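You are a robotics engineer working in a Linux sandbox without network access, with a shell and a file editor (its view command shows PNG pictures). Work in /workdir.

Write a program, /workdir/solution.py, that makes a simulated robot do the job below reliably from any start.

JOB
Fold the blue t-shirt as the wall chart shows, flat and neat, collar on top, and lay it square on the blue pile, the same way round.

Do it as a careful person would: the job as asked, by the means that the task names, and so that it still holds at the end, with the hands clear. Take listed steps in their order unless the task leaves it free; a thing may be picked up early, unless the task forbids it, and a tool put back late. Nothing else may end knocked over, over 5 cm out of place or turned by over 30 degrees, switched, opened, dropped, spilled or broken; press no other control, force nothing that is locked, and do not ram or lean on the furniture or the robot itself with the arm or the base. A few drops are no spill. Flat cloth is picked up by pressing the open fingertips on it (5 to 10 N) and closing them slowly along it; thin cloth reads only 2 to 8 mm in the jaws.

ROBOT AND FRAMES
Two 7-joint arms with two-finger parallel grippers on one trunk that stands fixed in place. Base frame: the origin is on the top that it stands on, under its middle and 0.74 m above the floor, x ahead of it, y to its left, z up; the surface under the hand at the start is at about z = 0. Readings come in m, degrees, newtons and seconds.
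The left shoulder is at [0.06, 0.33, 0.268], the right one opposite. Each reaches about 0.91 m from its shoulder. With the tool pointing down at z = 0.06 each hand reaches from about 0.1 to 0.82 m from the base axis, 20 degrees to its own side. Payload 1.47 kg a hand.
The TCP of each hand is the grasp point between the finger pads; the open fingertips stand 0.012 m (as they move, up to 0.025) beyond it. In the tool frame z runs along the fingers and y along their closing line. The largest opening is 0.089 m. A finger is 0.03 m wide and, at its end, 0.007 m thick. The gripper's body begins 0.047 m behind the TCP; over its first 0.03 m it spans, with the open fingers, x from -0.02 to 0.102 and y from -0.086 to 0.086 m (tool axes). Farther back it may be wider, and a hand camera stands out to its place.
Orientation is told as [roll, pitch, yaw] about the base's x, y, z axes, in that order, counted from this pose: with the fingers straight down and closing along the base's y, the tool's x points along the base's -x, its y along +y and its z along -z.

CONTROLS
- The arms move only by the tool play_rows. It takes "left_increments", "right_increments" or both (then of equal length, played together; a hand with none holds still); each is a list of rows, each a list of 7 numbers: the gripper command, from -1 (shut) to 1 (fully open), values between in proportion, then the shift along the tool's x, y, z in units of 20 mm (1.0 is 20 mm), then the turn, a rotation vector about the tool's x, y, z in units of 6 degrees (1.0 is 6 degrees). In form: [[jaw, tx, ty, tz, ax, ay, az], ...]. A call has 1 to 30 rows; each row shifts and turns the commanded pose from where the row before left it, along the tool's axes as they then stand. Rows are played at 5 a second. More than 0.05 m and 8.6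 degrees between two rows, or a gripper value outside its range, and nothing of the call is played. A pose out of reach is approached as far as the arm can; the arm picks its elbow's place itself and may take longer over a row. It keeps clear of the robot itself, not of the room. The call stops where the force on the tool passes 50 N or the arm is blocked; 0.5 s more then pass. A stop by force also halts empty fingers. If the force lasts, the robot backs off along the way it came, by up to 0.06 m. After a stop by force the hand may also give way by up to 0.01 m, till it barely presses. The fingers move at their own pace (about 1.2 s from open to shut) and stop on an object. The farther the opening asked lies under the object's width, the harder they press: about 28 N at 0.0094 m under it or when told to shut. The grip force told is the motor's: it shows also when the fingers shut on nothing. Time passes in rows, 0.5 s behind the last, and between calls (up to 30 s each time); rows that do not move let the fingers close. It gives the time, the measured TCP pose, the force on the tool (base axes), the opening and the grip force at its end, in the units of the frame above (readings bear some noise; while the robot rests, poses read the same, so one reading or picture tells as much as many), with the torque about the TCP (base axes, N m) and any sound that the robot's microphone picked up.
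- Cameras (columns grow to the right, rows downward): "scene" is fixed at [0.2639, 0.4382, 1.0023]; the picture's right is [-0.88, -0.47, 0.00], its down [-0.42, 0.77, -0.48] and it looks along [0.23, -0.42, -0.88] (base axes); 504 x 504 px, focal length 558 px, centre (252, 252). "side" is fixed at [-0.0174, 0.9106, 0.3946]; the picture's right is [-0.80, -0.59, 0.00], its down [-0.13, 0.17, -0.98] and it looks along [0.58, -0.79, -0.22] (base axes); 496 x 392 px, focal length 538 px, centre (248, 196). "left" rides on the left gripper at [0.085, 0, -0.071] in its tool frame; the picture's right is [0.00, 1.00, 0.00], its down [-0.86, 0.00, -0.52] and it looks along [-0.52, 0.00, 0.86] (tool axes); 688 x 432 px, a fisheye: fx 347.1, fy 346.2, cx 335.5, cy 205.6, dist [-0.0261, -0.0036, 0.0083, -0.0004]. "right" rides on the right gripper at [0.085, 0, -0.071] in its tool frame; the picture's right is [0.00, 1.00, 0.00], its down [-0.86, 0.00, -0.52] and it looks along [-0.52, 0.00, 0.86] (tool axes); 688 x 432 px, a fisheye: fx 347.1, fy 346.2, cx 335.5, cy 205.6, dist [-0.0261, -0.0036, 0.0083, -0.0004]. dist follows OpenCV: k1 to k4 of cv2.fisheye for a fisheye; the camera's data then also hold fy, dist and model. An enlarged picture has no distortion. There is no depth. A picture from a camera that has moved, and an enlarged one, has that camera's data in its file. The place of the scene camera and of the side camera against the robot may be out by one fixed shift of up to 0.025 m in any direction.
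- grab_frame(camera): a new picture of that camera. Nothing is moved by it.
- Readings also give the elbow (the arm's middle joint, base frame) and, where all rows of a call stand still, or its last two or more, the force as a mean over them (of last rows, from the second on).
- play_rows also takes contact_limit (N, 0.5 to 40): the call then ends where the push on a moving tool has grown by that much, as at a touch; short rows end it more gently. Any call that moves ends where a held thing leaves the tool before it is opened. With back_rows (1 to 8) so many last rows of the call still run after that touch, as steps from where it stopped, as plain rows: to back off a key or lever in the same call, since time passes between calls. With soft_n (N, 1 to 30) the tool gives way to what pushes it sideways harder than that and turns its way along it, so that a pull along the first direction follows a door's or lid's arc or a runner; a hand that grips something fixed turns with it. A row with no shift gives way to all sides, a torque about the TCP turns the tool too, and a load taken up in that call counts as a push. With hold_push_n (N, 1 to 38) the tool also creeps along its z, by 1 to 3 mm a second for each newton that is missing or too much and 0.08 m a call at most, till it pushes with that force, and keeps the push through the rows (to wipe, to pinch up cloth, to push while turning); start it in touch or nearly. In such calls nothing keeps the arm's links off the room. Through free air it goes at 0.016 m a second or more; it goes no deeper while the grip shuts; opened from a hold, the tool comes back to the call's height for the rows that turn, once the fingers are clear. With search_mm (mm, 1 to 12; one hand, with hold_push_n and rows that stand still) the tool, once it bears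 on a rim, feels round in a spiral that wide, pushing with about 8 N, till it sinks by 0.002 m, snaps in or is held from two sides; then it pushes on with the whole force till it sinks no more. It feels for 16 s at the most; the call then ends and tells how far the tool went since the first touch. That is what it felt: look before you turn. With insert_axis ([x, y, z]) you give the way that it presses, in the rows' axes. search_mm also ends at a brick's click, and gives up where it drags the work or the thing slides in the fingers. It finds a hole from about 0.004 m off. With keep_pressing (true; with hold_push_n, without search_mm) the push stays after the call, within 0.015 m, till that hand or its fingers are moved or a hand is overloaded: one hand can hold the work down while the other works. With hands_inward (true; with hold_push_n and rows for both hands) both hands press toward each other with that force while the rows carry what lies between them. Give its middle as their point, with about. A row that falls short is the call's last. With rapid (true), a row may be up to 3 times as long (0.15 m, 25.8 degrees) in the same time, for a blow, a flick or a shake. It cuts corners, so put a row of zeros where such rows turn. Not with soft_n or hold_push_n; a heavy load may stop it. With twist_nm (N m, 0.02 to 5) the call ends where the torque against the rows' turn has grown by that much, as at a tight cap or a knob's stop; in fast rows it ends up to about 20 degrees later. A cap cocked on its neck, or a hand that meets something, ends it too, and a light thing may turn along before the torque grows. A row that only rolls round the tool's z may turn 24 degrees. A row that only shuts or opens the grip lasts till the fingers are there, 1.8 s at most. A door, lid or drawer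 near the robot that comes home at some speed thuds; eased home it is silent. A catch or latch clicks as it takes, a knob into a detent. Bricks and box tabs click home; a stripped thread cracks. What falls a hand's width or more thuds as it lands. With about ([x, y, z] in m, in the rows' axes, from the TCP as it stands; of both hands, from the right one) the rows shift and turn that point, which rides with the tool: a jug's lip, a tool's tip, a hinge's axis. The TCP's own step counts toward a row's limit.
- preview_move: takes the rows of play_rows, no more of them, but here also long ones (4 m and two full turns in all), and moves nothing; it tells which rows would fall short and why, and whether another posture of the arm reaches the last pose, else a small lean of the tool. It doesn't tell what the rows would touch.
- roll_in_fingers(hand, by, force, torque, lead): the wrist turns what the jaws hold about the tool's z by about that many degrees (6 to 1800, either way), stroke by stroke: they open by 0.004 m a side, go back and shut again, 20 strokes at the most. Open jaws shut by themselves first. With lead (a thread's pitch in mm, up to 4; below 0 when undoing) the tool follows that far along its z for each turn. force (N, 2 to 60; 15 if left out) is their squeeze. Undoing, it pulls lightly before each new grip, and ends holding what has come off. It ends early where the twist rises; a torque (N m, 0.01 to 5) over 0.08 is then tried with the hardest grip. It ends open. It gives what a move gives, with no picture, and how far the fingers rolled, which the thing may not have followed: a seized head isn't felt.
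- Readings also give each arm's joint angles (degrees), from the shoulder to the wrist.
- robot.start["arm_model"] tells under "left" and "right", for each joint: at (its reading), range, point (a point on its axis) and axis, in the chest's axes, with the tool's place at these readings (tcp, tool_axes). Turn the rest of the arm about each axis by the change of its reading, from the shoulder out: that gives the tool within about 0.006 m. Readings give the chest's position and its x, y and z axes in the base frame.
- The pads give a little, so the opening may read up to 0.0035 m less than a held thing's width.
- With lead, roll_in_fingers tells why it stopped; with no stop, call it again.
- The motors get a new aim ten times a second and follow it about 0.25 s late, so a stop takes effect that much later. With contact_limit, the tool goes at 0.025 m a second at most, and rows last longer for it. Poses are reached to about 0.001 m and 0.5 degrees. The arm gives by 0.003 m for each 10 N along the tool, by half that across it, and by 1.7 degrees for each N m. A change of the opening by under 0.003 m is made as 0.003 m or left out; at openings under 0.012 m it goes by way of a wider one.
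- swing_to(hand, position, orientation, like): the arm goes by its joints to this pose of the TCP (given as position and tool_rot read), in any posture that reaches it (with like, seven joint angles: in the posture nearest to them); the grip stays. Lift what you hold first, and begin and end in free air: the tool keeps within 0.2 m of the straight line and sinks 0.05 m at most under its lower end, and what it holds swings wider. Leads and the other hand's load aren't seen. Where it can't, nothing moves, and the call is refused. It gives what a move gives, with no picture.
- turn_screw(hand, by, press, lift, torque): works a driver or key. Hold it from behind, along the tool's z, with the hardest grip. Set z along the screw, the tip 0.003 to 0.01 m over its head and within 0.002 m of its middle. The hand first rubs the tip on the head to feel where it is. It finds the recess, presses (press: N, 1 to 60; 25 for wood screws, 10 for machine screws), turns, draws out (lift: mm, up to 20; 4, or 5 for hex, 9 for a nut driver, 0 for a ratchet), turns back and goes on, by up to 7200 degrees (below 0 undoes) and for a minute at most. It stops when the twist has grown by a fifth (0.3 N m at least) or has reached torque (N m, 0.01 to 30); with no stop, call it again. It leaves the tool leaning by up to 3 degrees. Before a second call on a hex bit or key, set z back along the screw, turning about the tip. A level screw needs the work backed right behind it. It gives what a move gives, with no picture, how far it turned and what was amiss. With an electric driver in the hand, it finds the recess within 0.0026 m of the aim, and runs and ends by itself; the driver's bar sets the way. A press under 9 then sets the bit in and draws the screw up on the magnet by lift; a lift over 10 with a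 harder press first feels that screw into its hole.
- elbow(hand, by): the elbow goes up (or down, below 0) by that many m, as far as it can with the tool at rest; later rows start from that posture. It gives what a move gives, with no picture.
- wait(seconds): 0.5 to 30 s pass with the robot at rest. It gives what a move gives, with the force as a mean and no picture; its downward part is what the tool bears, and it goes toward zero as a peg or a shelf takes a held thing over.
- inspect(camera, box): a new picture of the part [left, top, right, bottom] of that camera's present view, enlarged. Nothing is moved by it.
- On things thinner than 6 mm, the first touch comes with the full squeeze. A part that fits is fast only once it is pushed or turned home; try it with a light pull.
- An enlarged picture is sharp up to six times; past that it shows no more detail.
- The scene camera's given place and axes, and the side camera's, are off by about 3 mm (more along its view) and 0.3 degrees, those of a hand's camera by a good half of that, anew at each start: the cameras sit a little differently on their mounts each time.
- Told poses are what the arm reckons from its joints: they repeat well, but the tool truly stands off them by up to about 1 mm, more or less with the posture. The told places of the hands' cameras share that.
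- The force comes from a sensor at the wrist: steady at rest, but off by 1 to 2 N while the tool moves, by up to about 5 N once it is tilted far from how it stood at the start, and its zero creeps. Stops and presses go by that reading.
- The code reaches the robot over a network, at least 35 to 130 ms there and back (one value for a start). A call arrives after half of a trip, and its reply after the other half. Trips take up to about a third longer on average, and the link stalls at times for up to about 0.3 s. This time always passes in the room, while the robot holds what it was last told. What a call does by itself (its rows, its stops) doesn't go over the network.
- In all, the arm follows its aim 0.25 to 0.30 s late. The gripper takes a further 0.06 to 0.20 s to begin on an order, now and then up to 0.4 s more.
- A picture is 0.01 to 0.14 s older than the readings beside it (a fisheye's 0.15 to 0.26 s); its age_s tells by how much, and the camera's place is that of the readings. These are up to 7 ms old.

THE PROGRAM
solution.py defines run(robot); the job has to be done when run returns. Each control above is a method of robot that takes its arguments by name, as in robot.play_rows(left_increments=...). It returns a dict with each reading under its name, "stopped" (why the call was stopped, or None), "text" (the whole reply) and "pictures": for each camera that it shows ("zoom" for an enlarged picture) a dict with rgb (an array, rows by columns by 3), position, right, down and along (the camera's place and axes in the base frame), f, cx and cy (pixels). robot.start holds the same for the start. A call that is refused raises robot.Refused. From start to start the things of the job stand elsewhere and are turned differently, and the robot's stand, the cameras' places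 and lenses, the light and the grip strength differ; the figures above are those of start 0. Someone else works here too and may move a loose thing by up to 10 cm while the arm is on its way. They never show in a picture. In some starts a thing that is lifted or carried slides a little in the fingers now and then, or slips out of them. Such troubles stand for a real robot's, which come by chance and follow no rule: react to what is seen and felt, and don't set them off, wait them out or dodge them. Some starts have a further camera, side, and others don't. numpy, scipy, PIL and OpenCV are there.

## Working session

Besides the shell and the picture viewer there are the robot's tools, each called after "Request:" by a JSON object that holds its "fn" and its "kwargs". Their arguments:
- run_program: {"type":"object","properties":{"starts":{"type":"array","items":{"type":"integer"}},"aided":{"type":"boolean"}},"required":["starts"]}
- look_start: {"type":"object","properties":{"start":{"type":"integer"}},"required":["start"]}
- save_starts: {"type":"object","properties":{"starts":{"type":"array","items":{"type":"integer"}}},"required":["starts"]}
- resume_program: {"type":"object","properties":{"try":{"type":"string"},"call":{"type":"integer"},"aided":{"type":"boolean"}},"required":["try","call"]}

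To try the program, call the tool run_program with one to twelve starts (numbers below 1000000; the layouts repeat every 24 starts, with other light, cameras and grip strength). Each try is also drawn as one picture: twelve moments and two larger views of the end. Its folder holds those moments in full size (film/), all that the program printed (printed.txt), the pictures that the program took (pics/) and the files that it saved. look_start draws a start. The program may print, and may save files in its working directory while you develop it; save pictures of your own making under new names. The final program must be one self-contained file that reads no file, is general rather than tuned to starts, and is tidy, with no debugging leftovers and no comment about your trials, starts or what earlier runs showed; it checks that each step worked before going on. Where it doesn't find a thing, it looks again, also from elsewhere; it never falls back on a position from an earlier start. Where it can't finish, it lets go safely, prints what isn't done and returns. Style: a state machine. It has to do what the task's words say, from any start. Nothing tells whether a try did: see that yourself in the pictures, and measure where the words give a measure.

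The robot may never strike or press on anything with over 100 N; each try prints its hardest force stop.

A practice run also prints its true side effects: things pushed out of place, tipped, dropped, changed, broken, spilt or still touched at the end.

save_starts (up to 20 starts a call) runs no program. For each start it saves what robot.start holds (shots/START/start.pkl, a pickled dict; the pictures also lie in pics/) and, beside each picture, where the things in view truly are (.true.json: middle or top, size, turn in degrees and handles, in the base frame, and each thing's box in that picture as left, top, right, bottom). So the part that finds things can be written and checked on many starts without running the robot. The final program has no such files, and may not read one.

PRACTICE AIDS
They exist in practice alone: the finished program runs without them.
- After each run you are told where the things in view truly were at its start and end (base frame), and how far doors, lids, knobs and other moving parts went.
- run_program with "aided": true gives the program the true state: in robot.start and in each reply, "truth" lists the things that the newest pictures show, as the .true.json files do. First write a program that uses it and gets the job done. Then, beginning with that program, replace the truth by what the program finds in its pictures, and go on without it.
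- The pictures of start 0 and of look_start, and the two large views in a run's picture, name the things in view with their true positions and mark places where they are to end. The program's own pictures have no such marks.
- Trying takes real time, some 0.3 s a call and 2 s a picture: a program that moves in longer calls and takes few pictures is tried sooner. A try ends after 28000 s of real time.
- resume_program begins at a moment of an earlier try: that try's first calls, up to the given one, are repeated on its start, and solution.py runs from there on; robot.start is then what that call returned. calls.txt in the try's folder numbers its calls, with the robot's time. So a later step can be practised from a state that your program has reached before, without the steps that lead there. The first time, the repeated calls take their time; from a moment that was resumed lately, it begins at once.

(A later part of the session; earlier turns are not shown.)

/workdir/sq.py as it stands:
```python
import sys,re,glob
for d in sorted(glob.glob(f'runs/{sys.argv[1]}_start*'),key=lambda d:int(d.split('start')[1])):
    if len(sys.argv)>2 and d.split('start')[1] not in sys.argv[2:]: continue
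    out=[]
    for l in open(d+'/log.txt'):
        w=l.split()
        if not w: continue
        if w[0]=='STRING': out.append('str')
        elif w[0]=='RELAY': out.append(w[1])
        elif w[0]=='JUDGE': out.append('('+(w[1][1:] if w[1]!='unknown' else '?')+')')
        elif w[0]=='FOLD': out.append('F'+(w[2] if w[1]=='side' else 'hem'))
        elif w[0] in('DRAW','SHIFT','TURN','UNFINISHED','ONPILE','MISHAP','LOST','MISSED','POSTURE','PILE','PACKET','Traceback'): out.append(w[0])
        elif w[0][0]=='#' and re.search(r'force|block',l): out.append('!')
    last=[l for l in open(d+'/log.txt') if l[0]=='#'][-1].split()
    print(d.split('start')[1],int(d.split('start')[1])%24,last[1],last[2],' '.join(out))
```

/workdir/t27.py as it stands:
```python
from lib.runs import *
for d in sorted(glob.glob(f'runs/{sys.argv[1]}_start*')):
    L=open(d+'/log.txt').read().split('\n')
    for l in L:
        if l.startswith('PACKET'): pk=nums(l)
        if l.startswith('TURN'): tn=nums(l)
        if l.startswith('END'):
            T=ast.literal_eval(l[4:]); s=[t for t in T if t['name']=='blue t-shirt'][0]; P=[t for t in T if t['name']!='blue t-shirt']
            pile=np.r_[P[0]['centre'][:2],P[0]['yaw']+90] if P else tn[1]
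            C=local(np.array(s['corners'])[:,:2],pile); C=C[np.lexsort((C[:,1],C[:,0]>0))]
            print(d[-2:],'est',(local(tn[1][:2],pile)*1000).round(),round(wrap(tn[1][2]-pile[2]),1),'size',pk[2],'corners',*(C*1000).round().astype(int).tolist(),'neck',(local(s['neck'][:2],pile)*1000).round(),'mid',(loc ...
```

View /workdir/v/a.png

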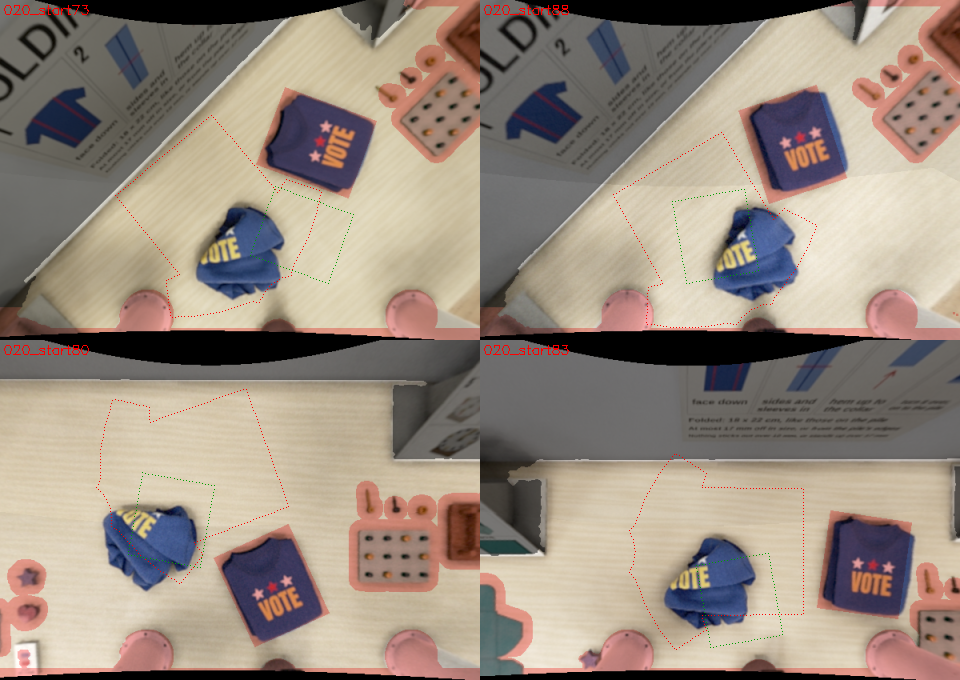

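View /workdir/shots/1/pics/000_scene.png

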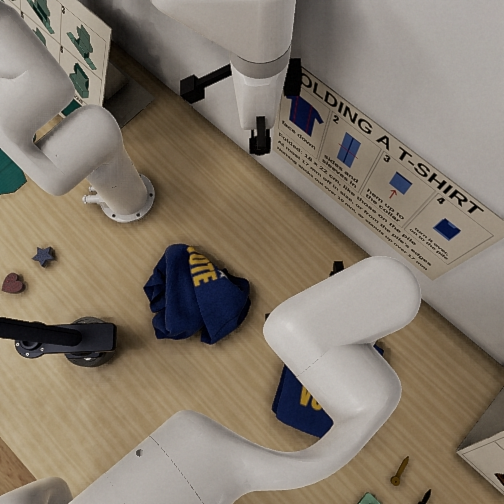

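Request:
{"fn": "run_program", "kwargs": {"starts": [97,121,112,136,104,107,116,117,100,106,111,113], "aided": true}}

```text
start 97: the program ran to its end; ended at 1300 s after 669 calls; force stops 0; side effects: tee is still touched; picture: runs/021_start97/film.png
truly, at the start (base frame, m): blue t-shirt middle [0.223, 0.091, 0.022], its own corners (two of the hem, then the upper outer ends) [[0.204, 0.115, 0.001], [0.198, 0.086, 0.002], [0.272, 0.059, 0.001], [0.139, 0.063, 0.006]], the middle of its top edge [0.288, 0.14, 0.012], 25% lying open; folded blue t-shirt middle [0.488, -0.092, 0.031], turned -21.0 degrees; folded blue t-shirt middle [0.488, -0.082, 0.01], turned -23.0 degrees; minute hand middle [0.616, -0.269, 0.004], turned -37.0 degrees; small hour marker middle [0.548, -0.331, 0.012], turned -45.0 degrees; large hour marker middle [0.516, -0.363, 0.012], turned -45.0 degrees; small hour marker middle [0.579, -0.363, 0.012], turned -45.0 degrees; small hour marker middle [0.484, -0.395, 0.012], turned -45.0 degrees; hour hand middle [0.657, -0.322, 0.004], turned -37.0 degrees; small hour marker middle [0.548, -0.395, 0.012], turned -45.0 degrees; large hour marker middle [0.611, -0.395, 0.012], turned -45.0 degrees; large hour marker middle [0.516, -0.427, 0.012], turned -45.0 degrees; marker holder middle [0.564, -0.411, 0.004], turned -45.0 degrees
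truly, at the end (base frame, m): blue t-shirt middle [0.219, 0.058, 0.006], its own corners (two of the hem, then the upper outer ends) [[0.206, 0.278, 0.028], [0.459, 0.153, 0.012], [0.297, -0.125, 0.007], [0.046, 0.057, 0.026]], the middle of its top edge [0.088, -0.094, 0.002], 84% lying open; folded blue t-shirt middle [0.488, -0.092, 0.031], turned -21.0 degrees
truly, parts that move: teal mailer right lid wing turns from 90 (shut) to 0 (open) degrees: 0 at the start, 0 to 0 on the way, 0 at the end; teal mailer right inner wall turns from 90 (shut) to 0 (open) degrees: 0 at the start, 0 to 0 on the way, 0 at the end; teal mailer right wall top turns from 90 (shut) to 0 (open) degrees: 0 at the start, 0 to 0 on the way, 0 at the end; teal mailer right back ear turns from 90 (shut) to 0 (open) degrees: 0 at the start, 0 to 0 on the way, 0 at the end; teal mailer right outer wall turns from 90 (shut) to 0 (open) degrees: -0 at the start, -0 to -0 on the way, -0 at the end; teal mailer tuck flap turns from 90 (shut) to 0 (open) degrees: -0 at the start, -0 to -0 on the way, -0 at the end; teal mailer lid turns from 90 (shut) to 0 (open) degrees: -0 at the start, -0 to -0 on the way, -0 at the end; teal mailer right front ear turns from 90 (shut) to 0 (open) degrees: -0 at the start, -0 to -0 on the way, -0 at the end
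Not done: the shirt does not lie neatly folded on the pile after many attempts

start 121: the program ran to its end; ended at 1281 s after 637 calls; force stops 1, the hardest at 50 N; side effects: none; picture: runs/021_start121/film.png
truly, at the start (base frame, m): blue t-shirt middle [0.223, 0.091, 0.022], its own corners (two of the hem, then the upper outer ends) [[0.204, 0.115, 0.001], [0.198, 0.086, 0.002], [0.272, 0.059, 0.001], [0.139, 0.063, 0.006]], the middle of its top edge [0.288, 0.14, 0.012], 25% lying open; folded blue t-shirt middle [0.488, -0.092, 0.031], turned -21.0 degrees; folded blue t-shirt middle [0.488, -0.082, 0.01], turned -23.0 degrees; minute hand middle [0.616, -0.269, 0.004], turned -37.0 degrees; small hour marker middle [0.548, -0.331, 0.012], turned -45.0 degrees
truly, at the end (base frame, m): blue t-shirt middle [0.243, 0.063, 0.005], its own corners (two of the hem, then the upper outer ends) [[0.312, 0.324, 0.006], [0.335, 0.051, 0.026], [0.341, -0.189, 0.01], [0.02, 0.178, 0.004]], the middle of its top edge [0.112, -0.067, 0.002], 81% lying open; folded blue t-shirt middle [0.488, -0.092, 0.031], turned -21.0 degrees
truly, parts that move: teal mailer right inner wall turns from 90 (shut) to 0 (open) degrees: 0 at the start, 0 to 0 on the way, 0 at the end; teal mailer right lid wing turns from 90 (shut) to 0 (open) degrees: 0 at the start, 0 to 0 on the way, 0 at the end; teal mailer right wall top turns from 90 (shut) to 0 (open) degrees: 0 at the start, 0 to 0 on the way, 0 at the end; teal mailer right back ear turns from 90 (shut) to 0 (open) degrees: 0 at the start, 0 to 0 on the way, 0 at the end; teal mailer right outer wall turns from 90 (shut) to 0 (open) degrees: -0 at the start, -0 to -0 on the way, -0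 at the end; teal mailer lid turns from 90 (shut) to 0 (open) degrees: -0 at the start, -0 to -0 on the way, -0 at the end; teal mailer tuck flap turns from 90 (shut) to 0 (open) degrees: -0 at the start, -0 to -0 on the way, -0 at the end; teal mailer right front ear turns from 90 (shut) to 0 (open) degrees: -0 at the start, -0 to -0 on the way, -0 at the end
Not done: the shirt does not lie neatly folded on the pile after many attempts

start 112: the program ran to its end; ended at 477 s after 266 calls; force stops 0; side effects: none; picture: runs/021_start112/film.png
truly, at the start (base frame, m): blue t-shirt middle [0.215, 0.015, 0.022], its own corners (two of the hem, then the upper outer ends) [[0.192, 0.036, 0.001], [0.191, 0.006, 0.002], [0.268, -0.008, 0.001], [0.137, -0.026, 0.006]], the middle of its top edge [0.271, 0.074, 0.012], 24% lying open; folded blue t-shirt middle [0.489, -0.086, 0.031], turned -72.0 degrees; folded blue t-shirt middle [0.492, -0.077, 0.01], turned -74.0 degrees
truly, at the end (base frame, m): blue t-shirt middle [0.473, -0.104, 0.055], its own corners (two of the hem, then the upper outer ends) [[0.545, -0.027, 0.043], [0.558, -0.131, 0.057], [0.486, -0.072, 0.059], [0.534, -0.084, 0.064]], the middle of its top edge [0.589, -0.091, 0.044], 28% lying open; folded blue t-shirt middle [0.488, -0.086, 0.031], turned -72.0 degrees
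truly, parts that move: teal mailer right inner wall turns from 90 (shut) to 0 (open) degrees: 0 at the start, 0 to 0 on the way, 0 at the end; teal mailer right lid wing turns from 90 (shut) to 0 (open) degrees: 0 at the start, 0 to 0 on the way, 0 at the end; teal mailer right back ear turns from 90 (shut) to 0 (open) degrees: 0 at the start, 0 to 0 on the way, 0 at the end; teal mailer right wall top turns from 90 (shut) to 0 (open) degrees: 0 at the start, 0 to 0 on the way, 0 at the end; teal mailer right outer wall turns from 90 (shut) to 0 (open) degrees: -0 at the start, -0 to -0 on the way, -0 at the end

start 136: the program ran to its end; ended at 342 s after 183 calls; force stops 0; side effects: none; picture: runs/021_start136/film.png
truly, at the start (base frame, m): blue t-shirt middle [0.215, 0.015, 0.022], its own corners (two of the hem, then the upper outer ends) [[0.192, 0.036, 0.001], [0.191, 0.006, 0.002], [0.268, -0.008, 0.001], [0.137, -0.026, 0.006]], the middle of its top edge [0.271, 0.074, 0.012], 24% lying open; folded blue t-shirt middle [0.489, -0.086, 0.031], turned -72.0 degrees; folded blue t-shirt middle [0.492, -0.077, 0.01], turned -74.0 degrees; small hour marker middle [0.548, -0.331, 0.012], turned -45.0 degrees; minute hand middle [0.616, -0.269, 0.004], turned -37.0 degrees
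truly, at the end (base frame, m): blue t-shirt middle [0.466, -0.089, 0.058], its own corners (two of the hem, then the upper outer ends) [[0.568, -0.009, 0.053], [0.555, -0.103, 0.047], [0.469, -0.027, 0.063], [0.496, -0.077, 0.055]], the middle of its top edge [0.56, -0.053, 0.048], 24% lying open; folded blue t-shirt middle [0.492, -0.087, 0.031], turned -72.0 degrees
truly, parts that move: teal mailer right inner wall turns from 90 (shut) to 0 (open) degrees: 0 at the start, 0 to 0 on the way, 0 at the end; teal mailer right wall top turns from 90 (shut) to 0 (open) degrees: 0 at the start, 0 to 0 on the way, 0 at the end; teal mailer right back ear turns from 90 (shut) to 0 (open) degrees: 0 at the start, 0 to 0 on the way, 0 at the end; teal mailer right lid wing turns from 90 (shut) to 0 (open) degrees: 0 at the start, 0 to 0 on the way, 0 at the end; teal mailer right outer wall turns from 90 (shut) to 0 (open) degrees: -0 at the start, -0 to -0 on the way, -0 at the end

start 104: the program ran to its end; ended at 784 s after 419 calls; force stops 0; side effects: none; picture: runs/021_start104/film.png
truly, at the start (base frame, m): blue t-shirt middle [0.342, 0.313, 0.022], its own corners (two of the hem, then the upper outer ends) [[0.35, 0.344, 0.001], [0.323, 0.33, 0.002], [0.347, 0.256, 0.001], [0.269, 0.363, 0.006]], the middle of its top edge [0.42, 0.292, 0.012], 25% lying open; folded blue t-shirt middle [0.234, 0.021, 0.031], turned -66.0 degrees; folded blue t-shirt middle [0.241, 0.028, 0.01], turned -68.0 degrees; star paperweight middle [0.255, 0.621, 0.008], turned -82.0 degrees; minute hand middle [0.446, -0.226, 0.004], turned -82.0 degrees; small hour marker middle [0.353, -0.221, 0.012], turned -90.0 degrees; large hour marker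 middle [0.308, -0.221, 0.012], turned -90.0 degrees; heart paperweight middle [0.163, 0.621, 0.008], turned -100.0 degrees; small hour marker middle [0.263, -0.221, 0.012], turned -90.0 degrees; small hour marker middle [0.353, -0.266, 0.012], turned -90.0 degrees; small hour marker middle [0.308, -0.266, 0.012], turned -90.0 degrees; hour hand middle [0.437, -0.292, 0.004], turned -82.0 degrees
truly, at the end (base frame, m): blue t-shirt middle [0.225, 0.009, 0.055], its own corners (two of the hem, then the upper outer ends) [[0.306, 0.095, 0.051], [0.345, -0.035, 0.044], [0.233, 0.057, 0.062], [0.276, -0.006, 0.056]], the middle of its top edge [0.331, 0.049, 0.044], 28% lying open; large hour marker middle [0.308, -0.221, 0.012], turned -90.0 degrees; small hour marker middle [0.308, -0.266, 0.012], turned -90.0 degrees; small hour marker middle [0.263, -0.221, 0.012], turned -90.0 degrees; large hour marker middle [0.263, -0.266, 0.012], turned -90.0 degrees; small hour marker middle [0.353, -0.221, 0.012], turned -90.0 degrees; small hour marker middle [0.353, -0.266, 0.012], turned -90.0 degrees; small hour marker middle [0.308, -0.311, 0.012], turned -90.0 degrees; small hour marker middle [0.263, -0.311, 0.012], turned -90.0 degrees; large hour marker middle [0.353, -0.311, 0.012], turned -90.0 degrees; marker holder middle [0.308, -0.289, 0.004], turned -90.0 degrees; large hour marker middle [0.308, -0.356, 0.012], turned -90.0 degrees; small hour marker middle [0.263, -0.356, 0.012], turned -90.0 degrees; small hour marker middle [0.353, -0.356, 0.012], turned -90.0 degrees; minute hand middle [0.446, -0.226, 0.004], turned -82.0 degrees; hour hand middle [0.437, -0.292, 0.004], turned -82.0 degrees
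truly, parts that move: teal mailer right lid wing turns from 90 (shut) to 0 (open) degrees: 0 at the start, 0 to 0 on the way, 0 at the end; teal mailer right back ear turns from 90 (shut) to 0 (open) degrees: 0 at the start, 0 to 0 on the way, 0 at the end; teal mailer right inner wall turns from 90 (shut) to 0 (open) degrees: 0 at the start, 0 to 0 on the way, 0 at the end; teal mailer tuck flap turns from 90 (shut) to 0 (open) degrees: -0 at the start, -0 to -0 on the way, -0 at the end; teal mailer right wall top turns from 90 (shut) to 0 (open) degrees: 0 at the start, 0 to 0 on the way, 0 at the end; teal mailer right outer wall turns from 90 (shut) to 0 (open) degrees: -0 at the start, -0 to -0 on the way, -0 at the end; teal mailer lid turns from 90 (shut) to 0 (open) degrees: -0 at the start, -0 to -0 on the way, -0 at the end; teal mailer right front ear turns from 90 (shut) to 0 (open) degrees: -0 at the start, -0 to -0 on the way, -0 at the end

start 107: the program ran to its end; ended at 548 s after 281 calls; force stops 0; side effects: none; picture: runs/021_start107/film.png
truly, at the start (base frame, m): blue t-shirt middle [0.244, 0.118, 0.022], its own corners (two of the hem, then the upper outer ends) [[0.227, 0.144, 0.001], [0.218, 0.116, 0.002], [0.288, 0.081, 0.001], [0.157, 0.1, 0.006]], the middle of its top edge [0.313, 0.159, 0.012], 25% lying open; mailer leaflet middle [0.407, 0.746, 0.133], turned -90.0 degrees
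truly, at the end (base frame, m): blue t-shirt middle [0.27, -0.272, 0.055], its own corners (two of the hem, then the upper outer ends) [[0.378, -0.219, 0.047], [0.34, -0.35, 0.049], [0.32, -0.247, 0.059], [0.29, -0.337, 0.058]], the middle of its top edge [0.375, -0.305, 0.043], 26% lying open; folded blue t-shirt middle [0.286, -0.261, 0.031], turned -98.0 degrees; folded blue t-shirt middle [0.296, -0.265, 0.01], turned -101.0 degrees; minute hand middle [0.246, -0.426, 0.004], turned -82.0 degrees
truly, parts that move: teal mailer right lid wing turns from 90 (shut) to 0 (open) degrees: 0 at the start, 0 to 0 on the way, 0 at the end; teal mailer tuck flap turns from 90 (shut) to 0 (open) degrees: -0 at the start, -0 to -0 on the way, -0 at the end; teal mailer right back ear turns from 90 (shut) to 0 (open) degrees: 0 at the start, 0 to 0 on the way, 0 at the end; teal mailer lid turns from 90 (shut) to 0 (open) degrees: -0 at the start, -0 to -0 on the way, -0 at the end; teal mailer right inner wall turns from 90 (shut) to 0 (open) degrees: 0 at the start, 0 to 0 on the way, 0 at the end; teal mailer right wall top turns from 90 (shut) to 0 (open) degrees: 0 at the start, 0 to 0 on the way, 0 at the end; teal mailer right outer wall turns from 90 (shut) to 0 (open) degrees: -0 at the start, -0 to -0 on the way, -0 at the end; teal mailer back wall turns from 90 (shut) to 0 (open) degrees: -0 at the start, -0 to -0 on the way, -0 at the end

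start 116: the program ran to its end; ended at 386 s after 187 calls; force stops 0; side effects: none; picture: runs/021_start116/film.png
truly, at the start (base frame, m): blue t-shirt middle [0.418, 0.215, 0.022], its own corners (two of the hem, then the upper outer ends) [[0.421, 0.247, 0.001], [0.397, 0.23, 0.002], [0.43, 0.159, 0.001], [0.339, 0.256, 0.006]], the middle of its top edge [0.498, 0.204, 0.012], 24% lying open; folded blue t-shirt middle [0.393, -0.13, 0.031], turned -59.0 degrees; star paperweight middle [0.255, 0.521, 0.008], turned -82.0 degrees; folded blue t-shirt middle [0.398, -0.125, 0.01], turned -61.0 degrees; heart paperweight middle [0.163, 0.521, 0.008], turned -100.0 degrees; teal mailer right lid wing middle [0.312, 0.732, 0.002], turned to 0.0 degrees (shut 90.0, open 0.0); teal mailer right back ear middle [0.214, 0.723, 0.002], turned to 0.0 degrees (shut 90.0, open 0.0)
truly, at the end (base frame, m): blue t-shirt middle [0.382, -0.135, 0.054], its own corners (two of the hem, then the upper outer ends) [[0.44, -0.026, 0.048], [0.497, -0.121, 0.051], [0.394, -0.08, 0.062], [0.437, -0.16, 0.052]], the middle of its top edge [0.48, -0.088, 0.048], 27% lying open; folded blue t-shirt middle [0.393, -0.13, 0.031], turned -59.0 degrees; large hour marker middle [0.308, -0.321, 0.012], turned -90.0 degrees; small hour marker middle [0.263, -0.321, 0.012], turned -90.0 degrees; small hour marker middle [0.353, -0.321, 0.012], turned -90.0 degrees; small hour marker middle [0.308, -0.366, 0.012], turned -90.0 degrees; large hour marker middle [0.263, -0.366, 0.012], turned -90.0 degrees; small hour marker middle [0.353, -0.366, 0.012], turned -90.0 degrees; folded blue t-shirt middle [0.398, -0.125, 0.01], turned -61.0 degrees; marker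 holder middle [0.308, -0.389, 0.004], turned -90.0 degrees; small hour marker middle [0.308, -0.411, 0.012], turned -90.0 degrees; small hour marker middle [0.263, -0.411, 0.012], turned -90.0 degrees; large hour marker middle [0.353, -0.411, 0.012], turned -90.0 degrees; minute hand middle [0.446, -0.326, 0.004], turned -82.0 degrees; large hour marker middle [0.308, -0.456, 0.012], turned -90.0 degrees; hour hand middle [0.437, -0.392, 0.004], turned -82.0 degrees
truly, parts that move: teal mailer right lid wing turns from 90 (shut) to 0 (open) degrees: 0 at the start, 0 to 0 on the way, 0 at the end; teal mailer right back ear turns from 90 (shut) to 0 (open) degrees: 0 at the start, 0 to 0 on the way, 0 at the end; teal mailer right inner wall turns from 90 (shut) to 0 (open) degrees: 0 at the start, 0 to 0 on the way, 0 at the end; teal mailer right wall top turns from 90 (shut) to 0 (open) degrees: 0 at the start, 0 to 0 on the way, 0 at the end; teal mailer right outer wall turns from 90 (shut) to 0 (open) degrees: -0 at the start, -0 to -0 on the way, -0 at the end; teal mailer tuck flap turns from 90 (shut) to 0 (open) degrees: -0 at the start, -0 to -0 on the way, -0 at the end; teal mailer lid turns from 90 (shut) to 0 (open) degrees: -0 at the start, -0 to -0 on the way, -0 at the end; teal mailer back wall turns from 90 (shut) to 0 (open) degrees: -0 at the start, -0 to -0 on the way, -0 at the end

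start 117: the program ran to its end; ended at 665 s after 320 calls; force stops 0; side effects: none; picture: runs/021_start117/film.png
truly, at the start (base frame, m): blue t-shirt middle [0.393, 0.111, 0.022], its own corners (two of the hem, then the upper outer ends) [[0.393, 0.143, 0.001], [0.371, 0.123, 0.002], [0.412, 0.057, 0.001], [0.31, 0.142, 0.006]], the middle of its top edge [0.474, 0.11, 0.012], 24% lying open; folded blue t-shirt middle [0.289, -0.093, 0.031], turned -105.0 degrees; star paperweight middle [0.205, 0.471, 0.008], turned -82.0 degrees; folded blue t-shirt middle [0.299, -0.093, 0.01], turned -107.0 degrees; heart paperweight middle [0.113, 0.471, 0.008], turned -100.0 degrees; teal mailer right lid wing middle [0.263, 0.682, 0.002], turned to 0.0 degrees (shut 90.0, open 0.0)
truly, at the end (base frame, m): blue t-shirt middle [0.272, -0.092, 0.057], its own corners (two of the hem, then the upper outer ends) [[0.389, -0.07, 0.047], [0.355, -0.177, 0.046], [0.302, -0.078, 0.071], [0.318, -0.105, 0.064]], the middle of its top edge [0.375, -0.117, 0.043], 27% lying open; folded blue t-shirt middle [0.289, -0.093, 0.031], turned -105.0 degrees; small hour marker middle [0.303, -0.372, 0.012], turned -90.0 degrees; large hour marker middle [0.258, -0.372, 0.012], turned -90.0 degrees; folded blue t-shirt middle [0.299, -0.093, 0.01], turned -107.0 degrees; small hour marker middle [0.213, -0.372, 0.012], turned -90.0 degrees; small hour marker middle [0.303, -0.417, 0.012], turned -90.0 degrees; small hour marker middle [0.258, -0.417, 0.012], turned -90.0 degrees; minute hand middle [0.396, -0.376, 0.004], turned -82.0 degrees; large hour marker middle [0.213, -0.417, 0.012], turned -90.0 degrees; marker holder middle [0.258, -0.439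, 0.004], turned -90.0 degrees
truly, parts that move: teal mailer right lid wing turns from 90 (shut) to 0 (open) degrees: 0 at the start, 0 to 0 on the way, 0 at the end; teal mailer right back ear turns from 90 (shut) to 0 (open) degrees: 0 at the start, 0 to 0 on the way, 0 at the end; teal mailer tuck flap turns from 90 (shut) to 0 (open) degrees: -0 at the start, -0 to -0 on the way, -0 at the end; teal mailer lid turns from 90 (shut) to 0 (open) degrees: -0 at the start, -0 to -0 on the way, -0 at the end; teal mailer right inner wall turns from 90 (shut) to 0 (open) degrees: 0 at the start, 0 to 0 on the way, 0 at the end; teal mailer right wall top turns from 90 (shut) to 0 (open) degrees: 0 at the start, 0 to 0 on the way, 0 at the end; teal mailer right outer wall turns from 90 (shut) to 0 (open) degrees: -0 at the start, -0 to -0 on the way, -0 at the end; teal mailer back wall turns from 90 (shut) to 0 (open) degrees: -0 at the start, -0 to -0 on the way, -0 at the end

start 100: the program ran to its end; ended at 427 s after 207 calls; force stops 0; side effects: none; picture: runs/021_start100/film.png
truly, at the start (base frame, m): blue t-shirt middle [0.335, 0.137, 0.022], its own corners (two of the hem, then the upper outer ends) [[0.336, 0.169, 0.001], [0.313, 0.15, 0.002], [0.352, 0.082, 0.001], [0.253, 0.17, 0.006]], the middle of its top edge [0.416, 0.134, 0.012], 24% lying open; folded blue t-shirt middle [0.266, -0.103, 0.031], turned -86.0 degrees; folded blue t-shirt middle [0.278, -0.096, 0.01], turned -89.0 degrees; star paperweight middle [0.155, 0.521, 0.008], turned -82.0 degrees
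truly, at the end (base frame, m): blue t-shirt middle [0.239, -0.103, 0.056], its own corners (two of the hem, then the upper outer ends) [[0.316, -0.035, 0.046], [0.35, -0.14, 0.052], [0.249, -0.08, 0.062], [0.262, -0.17, 0.056]], the middle of its top edge [0.343, -0.079, 0.045], 26% lying open; folded blue t-shirt middle [0.266, -0.103, 0.031], turned -86.0 degrees; small hour marker middle [0.253, -0.322, 0.012], turned -90.0 degrees; large hour marker middle [0.208, -0.322, 0.012], turned -90.0 degrees; minute hand middle [0.346, -0.326, 0.004], turned -82.0 degrees; small hour marker middle [0.253, -0.367, 0.012], turned -90.0 degrees; folded blue t-shirt middle [0.278, -0.096, 0.01], turned -89.0 degrees; small hour marker middle [0.208, -0.367, 0.012], turned -90.0 degrees; small hour marker middle [0.163, -0.322, 0.012], turned -90.0 degrees; hour hand middle [0.337, -0.392, 0.004], turned -82.0 degrees; large hour marker middle [0.253, -0.412, 0.012], turned -90.0 degrees; large hour marker middle [0.163, -0.367, 0.012], turned -90.0 degrees; marker holder middle [0.208, -0.389, 0.004], turned -90.0 degrees; small hour marker middle [0.208, -0.412, 0.012], turned -90.0 degrees
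truly, parts that move: teal mailer right lid wing turns from 90 (shut) to 0 (open) degrees: 0 at the start, 0 to 0 on the way, 0 at the end; teal mailer tuck flap turns from 90 (shut) to 0 (open) degrees: -0 at the start, -0 to -0 on the way, -0 at the end; teal mailer right back ear turns from 90 (shut) to 0 (open) degrees: 0 at the start, 0 to 0 on the way, 0 at the end; teal mailer lid turns from 90 (shut) to 0 (open) degrees: -0 at the start, -0 to -0 on the way, -0 at the end; teal mailer right inner wall turns from 90 (shut) to 0 (open) degrees: 0 at the start, 0 to 0 on the way, 0 at the end; teal mailer right wall top turns from 90 (shut) to 0 (open) degrees: 0 at the start, 0 to 0 on the way, 0 at the end; teal mailer right outer wall turns from 90 (shut) to 0 (open) degrees: -0 at the start, -0 to -0 on the way, -0 at the end; teal mailer back wall turns from 90 (shut) to 0 (open) degrees: -0 at the start, -0 to -0 on the way, -0 at the end

start 106: the program ran to its end; ended at 1356 s after 652 calls; force stops 0; side effects: none; picture: runs/021_start106/film.png
truly, at the start (base frame, m): blue t-shirt middle [0.415, 0.168, 0.022], its own corners (two of the hem, then the upper outer ends) [[0.405, 0.198, 0.001], [0.39, 0.172, 0.002], [0.45, 0.122, 0.001], [0.327, 0.171, 0.006]], the middle of its top edge [0.492, 0.192, 0.012], 25% lying open; folded blue t-shirt middle [0.282, -0.124, 0.031], turned -120.0 degrees; folded blue t-shirt middle [0.29, -0.121, 0.01], turned -123.0 degrees; star paperweight middle [0.255, 0.521, 0.008], turned -82.0 degrees; heart paperweight middle [0.163, 0.521, 0.008], turned -100.0 degrees
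truly, at the end (base frame, m): blue t-shirt middle [0.432, 0.195, 0.004], its own corners (two of the hem, then the upper outer ends) [[0.463, 0.47, 0.002], [0.185, 0.316, 0.01], [0.298, -0.007, 0.018], [0.696, 0.215, 0.009]], the middle of its top edge [0.529, 0.02, 0.002], 98% lying open; folded blue t-shirt middle [0.282, -0.124, 0.031], turned -120.0 degrees; large hour marker middle [0.308, -0.322, 0.012], turned -90.0 degrees; small hour marker middle [0.263, -0.322, 0.012], turned -90.0 degrees; small hour marker middle [0.353, -0.322, 0.012], turned -90.0 degrees; folded blue t-shirt middle [0.29, -0.121, 0.01], turned -123.0 degrees; small hour marker middle [0.308, -0.367, 0.012], turned -90.0 degrees; large hour marker middle [0.263, -0.367, 0.012], turned -90.0 degrees; small hour marker middle [0.353, -0.367, 0.012], turned -90.0 degrees; marker holder middle [0.308, -0.389, 0.004], turned -90.0 degrees; small hour marker middle [0.308, -0.412, 0.012], turned -90.0 degrees; small hour marker middle [0.263, -0.412, 0.012], turned -90.0 degrees; large hour marker middle [0.353, -0.412, 0.012], turned -90.0 degrees; minute hand middle [0.446, -0.326, 0.004], turned -82.0 degrees; large hour marker middle [0.308, -0.457, 0.012], turned -90.0 degrees; hour hand middle [0.437, -0.392, 0.004], turned -82.0 degrees
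truly, parts that move: teal mailer right lid wing turns from 90 (shut) to 0 (open) degrees: 0 at the start, 0 to 0 on the way, 0 at the end; teal mailer right back ear turns from 90 (shut) to 0 (open) degrees: 0 at the start, 0 to 0 on the way, 0 at the end; teal mailer right inner wall turns from 90 (shut) to 0 (open) degrees: 0 at the start, 0 to 0 on the way, 0 at the end; teal mailer tuck flap turns from 90 (shut) to 0 (open) degrees: -0 at the start, -0 to -0 on the way, -0 at the end; teal mailer right wall top turns from 90 (shut) to 0 (open) degrees: 0 at the start, 0 to 0 on the way, 0 at the end; teal mailer lid turns from 90 (shut) to 0 (open) degrees: -0 at the start, -0 to -0 on the way, -0 at the end; teal mailer right outer wall turns from 90 (shut) to 0 (open) degrees: -0 at the start, -0 to -0 on the way, -0 at the end; teal mailer back wall turns from 90 (shut) to 0 (open) degrees: -0 at the start, -0 to -0 on the way, -0 at the end
Not done: the shirt does not lie neatly folded on the pile after many attempts

start 111: the program ran to its end; ended at 455 s after 235 calls; force stops 0; side effects: none; picture: runs/021_start111/film.png
truly, at the start (base frame, m): blue t-shirt middle [0.463, 0.218, 0.022], its own corners (two of the hem, then the upper outer ends) [[0.445, 0.244, 0.001], [0.438, 0.215, 0.002], [0.509, 0.183, 0.001], [0.377, 0.197, 0.006]], the middle of its top edge [0.531, 0.261, 0.012], 25% lying open; folded blue t-shirt middle [0.308, -0.093, 0.031], turned -81.0 degrees; folded blue t-shirt middle [0.319, -0.082, 0.01], turned -84.0 degrees; star paperweight middle [0.255, 0.521, 0.008], turned -82.0 degrees; heart paperweight middle [0.163, 0.521, 0.008], turned -100.0 degrees; minute hand middle [0.446, -0.326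, 0.004], turned -82.0 degrees
truly, at the end (base frame, m): blue t-shirt middle [0.287, -0.105, 0.057], its own corners (two of the hem, then the upper outer ends) [[0.373, -0.051, 0.049], [0.396, -0.128, 0.046], [0.328, -0.141, 0.063], [0.316, -0.087, 0.058]], the middle of its top edge [0.397, -0.096, 0.043], 26% lying open; folded blue t-shirt middle [0.308, -0.093, 0.031], turned -81.0 degrees; large hour marker middle [0.308, -0.322, 0.012], turned -90.0 degrees; small hour marker middle [0.263, -0.322, 0.012], turned -90.0 degrees; small hour marker middle [0.353, -0.322, 0.012], turned -90.0 degrees; small hour marker middle [0.308, -0.367, 0.012], turned -90.0 degrees; large hour marker middle [0.263, -0.367, 0.012], turned -90.0 degrees; small hour marker middle [0.353, -0.367, 0.012], turned -90.0 degrees; folded blue t-shirt middle [0.319, -0.082, 0.01], turned -84.0 degrees; marker holder middle [0.308, -0.389, 0.004], turned -90.0 degrees; small hour marker middle [0.308, -0.412, 0.012], turned -90.0 degrees; small hour marker middle [0.263, -0.412, 0.012], turned -90.0 degrees; large hour marker middle [0.353, -0.412, 0.012], turned -90.0 degrees; minute hand middle [0.446, -0.326, 0.004], turned -82.0 degrees; large hour marker middle [0.308, -0.457, 0.012], turned -90.0 degrees; hour hand middle [0.437, -0.392, 0.004], turned -82.0 degrees
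truly, parts that move: teal mailer right lid wing turns from 90 (shut) to 0 (open) degrees: 0 at the start, 0 to 0 on the way, 0 at the end; teal mailer right back ear turns from 90 (shut) to 0 (open) degrees: 0 at the start, 0 to 0 on the way, 0 at the end; teal mailer tuck flap turns from 90 (shut) to 0 (open) degrees: -0 at the start, -0 to -0 on the way, -0 at the end; teal mailer right inner wall turns from 90 (shut) to 0 (open) degrees: 0 at the start, 0 to 0 on the way, 0 at the end; teal mailer lid turns from 90 (shut) to 0 (open) degrees: -0 at the start, -0 to -0 on the way, -0 at the end; teal mailer right wall top turns from 90 (shut) to 0 (open) degrees: 0 at the start, 0 to 0 on the way, 0 at the end; teal mailer right outer wall turns from 90 (shut) to 0 (open) degrees: -0 at the start, -0 to -0 on the way, -0 at the end; teal mailer back wall turns from 90 (shut) to 0 (open) degrees: -0 at the start, -0 to -0 on the way, -0 at the end

start 113: the program ran to its end; ended at 367 s after 187 calls; force stops 0; side effects: none; picture: runs/021_start113/film.png
truly, at the start (base frame, m): blue t-shirt middle [0.374, 0.101, 0.022], its own corners (two of the hem, then the upper outer ends) [[0.38, 0.132, 0.001], [0.354, 0.117, 0.002], [0.383, 0.044, 0.001], [0.298, 0.146, 0.006]], the middle of its top edge [0.453, 0.085, 0.012], 24% lying open; folded blue t-shirt middle [0.436, -0.186, 0.031], turned -99.0 degrees; folded blue t-shirt middle [0.446, -0.188, 0.01], turned -102.0 degrees; star paperweight middle [0.205, 0.421, 0.008], turned -82.0 degrees; heart paperweight middle [0.113, 0.421, 0.008], turned -100.0 degrees
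truly, at the end (base frame, m): blue t-shirt middle [0.414, -0.183, 0.057], its own corners (two of the hem, then the upper outer ends) [[0.517, -0.148, 0.047], [0.494, -0.247, 0.057], [0.442, -0.142, 0.066], [0.455, -0.188, 0.051]], the middle of its top edge [0.521, -0.216, 0.045], 26% lying open; folded blue t-shirt middle [0.436, -0.186, 0.031], turned -99.0 degrees; folded blue t-shirt middle [0.446, -0.188, 0.01], turned -102.0 degrees; small hour marker middle [0.303, -0.421, 0.012], turned -90.0 degrees; large hour marker middle [0.258, -0.421, 0.012], turned -90.0 degrees; small hour marker middle [0.213, -0.421, 0.012], turned -90.0 degrees; star paperweight middle [0.205, 0.421, 0.008], turned -82.0 degrees
truly, parts that move: teal mailer right lid wing turns from 90 (shut) to 0 (open) degrees: 0 at the start, 0 to 0 on the way, 0 at the end; teal mailer right back ear turns from 90 (shut) to 0 (open) degrees: 0 at the start, 0 to 0 on the way, 0 at the end; teal mailer tuck flap turns from 90 (shut) to 0 (open) degrees: -0 at the start, -0 to -0 on the way, -0 at the end; teal mailer right inner wall turns from 90 (shut) to 0 (open) degrees: 0 at the start, 0 to 0 on the way, 0 at the end; teal mailer lid turns from 90 (shut) to 0 (open) degrees: -0 at the start, -0 to -0 on the way, -0 at the end; teal mailer right wall top turns from 90 (shut) to 0 (open) degrees: 0 at the start, 0 to 0 on the way, 0 at the end; teal mailer right outer wall turns from 90 (shut) to 0 (open) degrees: -0 at the start, -0 to -0 on the way, -0 at the end; teal mailer back wall turns from 90 (shut) to 0 (open) degrees: -0 at the start, -0 to -0 on the way, -0 at the end
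```

```bash
cd /workdir && cp solution.py old/solution_021.py && mkdir -p old/021 && cp lib/*.py old/021/ && export OMP_NUM_THREADS=1; python3 sq.py 021 | cut -c1-900; python3 t27.py 021; grep -h ONPILE runs/021_*/log.txt | cut -c1-200
```

```text
97 1 [6747s t=1297.2] (?) str (?) str (?) spread MISSED (.25) top MISHAP (?) str MISSED (?) str (?) str (?) str (?) spread (?) str (?) str (?) spread (.29) top (.63) hem (.52) top (.54) str (?) str (?) spread (.59) str (?) spread (.25) hem* (.52) side* (.54) str (?) str (?) str MISSED (?) spread (.34) str (?) str (?) spread (.33) side ! ! ! ! ! (.69) top (.58) hem (.54) side* MISHAP LOST (.55) side* (.54) hem* (.6) side* UNFINISHED
100 4 [2547s t=427.0] (?) str (?) str (?) str (?) spread (.32) side (.79) hem* (.72) F1 DRAW F-1 Fhem PACKET TURN ONPILE
104 8 [3592s t=783.5] (?) str (?) str (.28) top MISHAP (?) str (?) spread (.59) hem* (.53) top (.57) hem* (.64) F1 DRAW (.49) side* (.8) F1 DRAW DRAW F-1 Fhem PACKET DRAW PACKET DRAW PACKET DRAW PACKET DRAW PACKET DRAW PACKET TURN ONPILE
106 10 [6192s t=1354.1] (?) str MISSED (?) str (?) spread (?) str (?) spread (.53) hem* (.75) hem* (.85) F1 str MISSED (?) str MISSED (?) str MISSED (?) spread (.28) top (.44) side* (.57) top (.53) hem* (.78) hem* (.72) F1 str (.26) side* (.52) top (.6) hem* (.76) F1 str MISSED (?) spread (.57) top (.6) hem* (.85) side* (.64) side* (.72) hem* (.49) top (.64) hem* (.77) F1 str (?) spread (.51) top (.56) hem* (.8) side* UNFINISHED
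107 11 [2858s t=548.0] (?) str LOST (?) str (?) str (?) spread (?) str (?) spread (.55) hem* (.5) top (.57) hem* (.82) F1 DRAW F-1 Fhem PACKET DRAW PACKET TURN ONPILE
111 15 [2508s t=455.3] (?) str MISSED (?) str (?) spread (?) str (?) spread (.37) top (.61) hem* (.76) F1 DRAW F-1 MISSED Fhem PACKET TURN ONPILE
112 16 [2809s t=476.7] (?) str (?) str (?) spread (.46) str (?) spread (.34) side* (.51) hem* (.66) F1 DRAW F-1 DRAW DRAW Fhem PACKET TURN ONPILE
113 17 [2019s t=367.1] (?) str (?) str (?) spread (.54) top POSTURE (.62) hem* (.81) F1 F-1 MISHAP LOST F-1 Fhem PACKET TURN ONPILE
116 20 [2102s t=386.2] (?) str (?) str (?) str MISSED (.33) top (.55) hem* (.78) F1 DRAW F-1 Fhem PACKET TURN ONPILE
117 21 [3393s t=665.3] (?) str (?) str (.28) top LOST (?) str (?) spread (.28) top LOST (?) str (?) spread (?) str (?) spread (.38) top (.7) hem* (.77) F1 DRAW F-1 Fhem PACKET TURN ONPILE
121 1 [7117s t=1279.6] (?) str (?) str (?) str (?) spread ! MISHAP (?) str (?) str (?) str (?) str (?) spread (.42) top (.52) side (.53) top (.54) side* ! MISHAP (.28) str (?) str (.25) top (?) str (?) str (.3) side* (.77) hem (.69) side* (.37) side (.45) str (?) str (.3) top ! (.34) side (?) str (?) str (?) str (?) spread (?) str (?) str (?) str (?) spread (.4) side* MISSED ! (.59) UNFINISHED
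136 16 [2376s t=342.2] (?) str (?) spread (.42) hem* (.52) side* (.75) F1 F-1 Fhem PACKET DRAW PACKET TURN ONPILE
00 est [0. 2.] 0.1 size [0.213 0.184] corners [-116, -88] [-119, 87] [76, -80] [68, 96] neck [78. 19.] mid [-27.   2.] top 0.077
04 est [0. 0.] 0.0 size [0.219 0.182] corners [-105, -87] [-99, 84] [86, -100] [95, 82] neck [103. -14.] mid [-10.  -7.] top 0.076
07 est [ 0. -2.] -0.5 size [0.218 0.175] corners [-111, -86] [-99, 74] [85, -108] [77, 85] neck [ 94. -31.] mid [-14. -13.] top 0.08
11 est [-2.  1.] 0.3 size [0.216 0.182] corners [-110, -96] [-118, 76] [93, -85] [74, 82] neck [ 87. -17.] mid [-23.  -9.] top 0.084
12 est [-2.  1.] -0.4 size [0.211 0.189] corners [-116, -97] [-107, 82] [78, -109] [77, 85] neck [ 95. -36.] mid [-20. -12.] top 0.077
13 est [-4.  0.] 0.2 size [0.215 0.184] corners [-117, -76] [-109, 85] [87, -84] [57, 104] neck [ 89. -16.] mid [-22.  -0.] top 0.08
16 est [1. 4.] 0.5 size [0.217 0.188] corners [-104, -89] [-103, 91] [85, -95] [88, 99] neck [96. -9.] mid [-12.   1.] top 0.074
17 est [-3.  1.] 0.7 size [0.212 0.178] corners [-104, -94] [-106, 80] [84, -86] [87, 82] neck [89. -1.] mid [-17.  -3.] top 0.082
36 est [-6.  4.] 0.5 size [0.226 0.174] corners [-111, -84] [-109, 86] [80, -65] [85, 82] neck [75. 11.] mid [-25.   6.] top 0.084
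ONPILE [array([-0.013,  0.009,  1.903])] [-0.123 -0.09 ] [0.105 0.103]
ONPILE [array([-0.001, -0.004, -1.72 ])] [-0.112 -0.111] [0.111 0.087]
ONPILE [array([ 0.003, -0.017, -6.45 ])] [-0.115 -0.11 ] [0.104 0.087]
ONPILE [array([-0.004, -0.02 ,  0.433])] [-0.118 -0.094] [0.106 0.086]
ONPILE [array([-0.007, -0.008, -4.628])] [-0.12  -0.106] [0.101 0.089]
ONPILE [array([-0.007, -0.007, -3.911])] [-0.12  -0.096] [0.107 0.098]
ONPILE [array([-0.002, -0.001, -3.72 ])] [-0.111 -0.095] [0.107 0.098]
ONPILE [array([-0.006, -0.011,  3.988])] [-0.112 -0.099] [0.103 0.086]
ONPILE [array([-0.008,  0.009,  0.184])] [-0.115 -0.085] [0.105 0.093]
```

```bash
cd /workdir && export OMP_NUM_THREADS=1; cat z.py t.py lg.py | head -60; grep -v '^#' runs/021_start106/log.txt | grep -n -A7 'FOLD side' | cut -c1-260 | head -50; grep BERTHS runs/021_start106/log.txt | cut -c1-200
```

```text
from lib.runs import *
# z.py RUN out s:i ...  close-ups at native resolution
ims=[]; S=float(os.environ.get('S',0.3)); Z=float(os.environ.get('Z',0.005)); N=int(os.environ.get('N',480))
for a in sys.argv[3:]:
    w=a.split(':'); run=f'{sys.argv[1]}_start{w[0]}'; E=events(run); e=E[int(w[1])]; T=e['T']
    onp=e['lines'][0][0]=='E'
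    c=e['pile'][:2] if onp else (T[0][:,:2].mean(0)+T[1][:2]*0.4)/1.4; th=e['pile'][2] if onp else 0; z=0.055 if onp else Z
    g=np.moveaxis(np.mgrid[S:-S:N*1j,S:-S:N*1j],0,-1); P=np.dstack([placed(g,[*c,th]),np.full((N,N),z)])
    im=np.zeros((N,N,3),np.float32); best=np.zeros((N,N))
    for f in e['pair']:
        cam=load(f); uv=project(cam,P).astype(np.float32); room=np.minimum(uv[...,1]-2,FINGER_ROW-uv[...,1])
        t=cv2.remap(cam['rgb'],uv[...,0],uv[...,1],cv2.INTER_CUBIC); im[room>best]=t[room>best]; best=np.maximum(best,room)
    o=np.ascontiguousarray(np.clip(bright(im,0.55)*1.25,0,255).astype(np.uint8)[...,::-1])
    px=lambda p:tuple(np.rint((S-local(p[:2],[*c,th]))/(2*S)*N).astype(int)[::-1].tolist())
    if T:
        for p,col in zip([*T[0],T[1]],[(0,0,255)]*2+[(0,255,0)]*2+[(0,255,255)]): cv2.circle(o,px(p),2,col,-1)
    if onp: cv2.polylines(o,[np.array([px(p) for p in placed(rectangle([.229,.189]),e['pile'])])],True,(255,255,255),1)
    cv2.putText(o,f'{a} top {T[3] if T else ""}',(3,14),0,0.5,(0,0,255),1); ims.append(o)
mont(ims,f'v/{sys.argv[2]}.png',int(os.environ.get('C',4)),N)
from lib.runs import *
# t.py RUN out start[:first[:last]] ...
ims=[]; k=float(os.environ.get('K',0.75)); cols=int(os.environ.get('C',6))
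for a in sys.argv[3:]:
    w=a.split(':'); run=f'{sys.argv[1]}_start{w[0]}'; E=list(enumerate(events(run)))
    if len(w)>1: E=E[int(w[1]):int(w[2])+1 if len(w)>2 else None]
    ims+=[tile(run,i,e,k) for i,e in E]
mont(ims,f'v/{sys.argv[2]}.png',cols,ims[0].shape[0])
import sys,re
# lg.py RUN start from to  (call numbers)
r=f'runs/{sys.argv[1]}_start{sys.argv[2]}/log.txt'; a,b=int(sys.argv[3]),int(sys.argv[4]); n=0; full=len(sys.argv)>5
for l in open(r):
    if l[0]=='#': n=int(l.split()[0][1:])
    if a<=n<=b:
        if l[0]=='#' and (not full or re.search(r'pictures|spin',l.split()[3]) and 'force' not in l): continue
        if 'option' in l and not full: continue
        l=re.sub(r'\[\d+s t=[\d.]+\] ','',l); l=re.sub(r'array\(|\)','',re.sub(' +',' ',l)).replace('[ ','[').replace(' ]',']')
        if l.startswith('END'): l=re.sub(r"'box.*?\], ","",l)
        print(re.sub(r'\b0\.(\d)',r'.\1',l)[:(700 if l[0]=='E' else 250)].rstrip())
60:FOLD side 1 -0.491 [[-11.0, 0.0, 0.0], [-11.0, 0.0, 0.0]] [[-11.0, 0.0, 0.0], [-11.0, 4.0, 4.0]]
61-   short 0.0063 [array([  8., -16.,   8., 171.,   5.,  26.,   0.]), array([37., 60.,  9., 60., -9., 56., 57.])]
62-LOOK 156 pile [  0.287  -0.124 -29.668] area 0.1088 [[0.652, 0.346, 0.016], [0.61, 0.162, 0.004], [0.309, 0.271, 0.019], [0.347, 0.492, 0.007]] [0.213, 0.268, 0.002] 0.74 0.029
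63-CHECK (-1, 0) [  0.635   0.188 169.009] moved [-0.005 -0.001] [0.441 0.242] 0.77 [81 82 84 83 80 81 83 83 84 82]
64-   side -1 [0.025 0.141] [0.331 0.226] 0.166 [0.093 0.087] [-0.278 -0.508]
65-STRING left [0.629 0.11 ] [  0.44   0.47 -90.  ] 0.041
66-MISSED left
67-   short 0.0061 [array([  31.,    8.,   18.,   61.,   -4.,   92., -116.])]
--
137:FOLD side 1 -0.491 [[2.0, 0.0, 0.0], [2.0, 0.0, 0.0]] [[182.0, 0.0, 0.0], [182.0, 10.0, 9.0]]
138-LOOK 333 pile [  0.287  -0.124 -28.887] area 0.1077 [[0.638, 0.367, 0.019], [0.628, 0.165, 0.004], [0.285, 0.197, 0.008], [0.292, 0.386, 0.017]] [0.227, 0.197, 0.003] 0.73 0.032
139-CHECK (-1, 0) [   0.656    0.213 -177.686] moved [-0.001  0.   ] [0.437 0.251] 0.87 [87 90 92 93 92 89 87 86 86 84]
140-   side -1 [0.023 0.139] [0.346 0.188] 0.168 [0.088 0.086] [-0.048 -0.515]
141-STRING left [0.657 0.131] [  0.44   0.47 -90.  ] 0.032
142-LOOK 349 pile [  0.288  -0.123 -28.789] area 0.0695 [[0.456, 0.237, 0.023], [0.468, 0.388, 0.004], [0.338, 0.116, 0.001], [0.547, 0.021, 0.002]] [0.427, 0.026, 0.004] 0.47 0.048
143-JUDGE 0.26 [   0.58     0.417 -105.62 ] down False 0 parts [0.11 0.   0.92 0.53] hems [ 0.016 -0.112] [ 0.002 -0.141] sleeves [0.392 0.087] [ 0.352 -0.177]
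144-   grip side 0.053
--
176:FOLD side 1 -0.494 [[-1.0, 0.0, 0.0], [-1.0, 0.0, 0.0]] [[-1.0, 0.0, 0.0], [-1.0, 9.0, 8.0]]
177-   short 0.0071 [array([ 15.,  -9.,   8., 164.,   3.,  25.,  19.]), array([ 36.,  60.,  10.,  60., -11.,  49.,  48.])]
178-LOOK 417 pile [  0.287  -0.124 -29.508] area 0.1085 [[0.632, 0.363, 0.002], [0.631, 0.171, 0.018], [0.303, 0.2, 0.022], [0.328, 0.388, 0.001]] [0.207, 0.211, 0.002] 0.73 0.035
179-CHECK (-1, 0) [  0.636   0.205 179.828] moved [-0.001 -0.003] [0.439 0.251] 0.89 [94 94 93 92 87 85 83 85 85 83]
180-   side -1 [0.014 0.138] [0.323 0.179] 0.169 [0.086 0.087] [-0.048 -0.506]
181-STRING left [0.641 0.36 ] [  0.44   0.47 -90.  ] 0.041
182-MISSED left
183-LOOK 436 pile [  0.287  -0.124 -29.402] area 0.0587 [[0.441, 0.485, 0.003], [0.478, 0.299, 0.002], [0.46, -0.02, 0.001], [0.445, 0.187, 0.009]] [0.393, 0.104, 0.005] 0.41 0.051
--
255:FOLD side 1 -0.494 [[-12.0, 0.0, 0.0], [-12.0, 0.0, 0.0]] [[-12.0, 0.0, 0.0], [-12.0, 4.0, 4.0]]
256-   short 0.007 [array([  8., -15.,   6., 170.,   3.,  25.,  -2.]), array([37., 61.,  9., 57., -9., 57., 57.])]
257-LOOK 587 pile [  0.286  -0.124 -29.773] area 0.1036 [[0.643, 0.34, 0.019], [0.615, 0.148, 0.013], [0.318, 0.296, 0.025], [0.312, 0.45, 0.001]] [0.201, 0.262, 0.003] 0.7 0.034
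258-CHECK (-1, 0) [  0.629   0.189 170.577] moved [-0.    -0.003] [0.438 0.246] 0.69 [92 91 88 85 80 76 75 72 71 71]
259-   side -1 [0.024 0.145] [0.35  0.193] 0.173 [0.088 0.093] [-0.263 -0.505]
260-STRING left [0.315 0.458] [  0.44   0.47 -90.  ] 0.041
261-LOOK 601 pile [  0.288  -0.124 -29.094] area 0.0826 [[0.439, 0.196, 0.002], [0.546, 0.077, 0.001], [0.393, 0.073, 0.001], [0.43, 0.474, 0.007]] [0.365, 0.282, 0.005] 0.56 0.036
262-JUDGE unknown [(0.2322924959626222, array([ 0.158,  0.113, 23.301]))] 0.487
BERTHS () 463 [  0.62  -0.17 120.  ] -0.500 | [  0.64  -0.01 150.  ] -0.500 | [  0.62   0.27 200.  ] -0.509 |
BERTHS (0,) 437 [  0.66   0.03 160.  ] -0.500 | [  0.58   0.03 160.  ] -0.500 | [  0.6    0.19 250.  ] -0.573 |
BERTHS (1, 0) 420 [  0.24   0.37 300.  ] -0.500 | [  0.42   0.31 290.  ] -0.501 | [  0.42   0.35 230.  ] -0.647 |
BERTHS (-1, 0) 389 [  0.62   0.03 160.  ] -0.500 | [  0.62  -0.05 140.  ] -0.500 | [ 0.42 -0.05 80.  ] -0.650 |
BERTHS (1, -1, 0) 396 [  0.32   0.41 300.  ] -0.500 | [  0.56   0.05 140.  ] -0.501 | [  0.5    0.33 230.  ] -0.747 |
```

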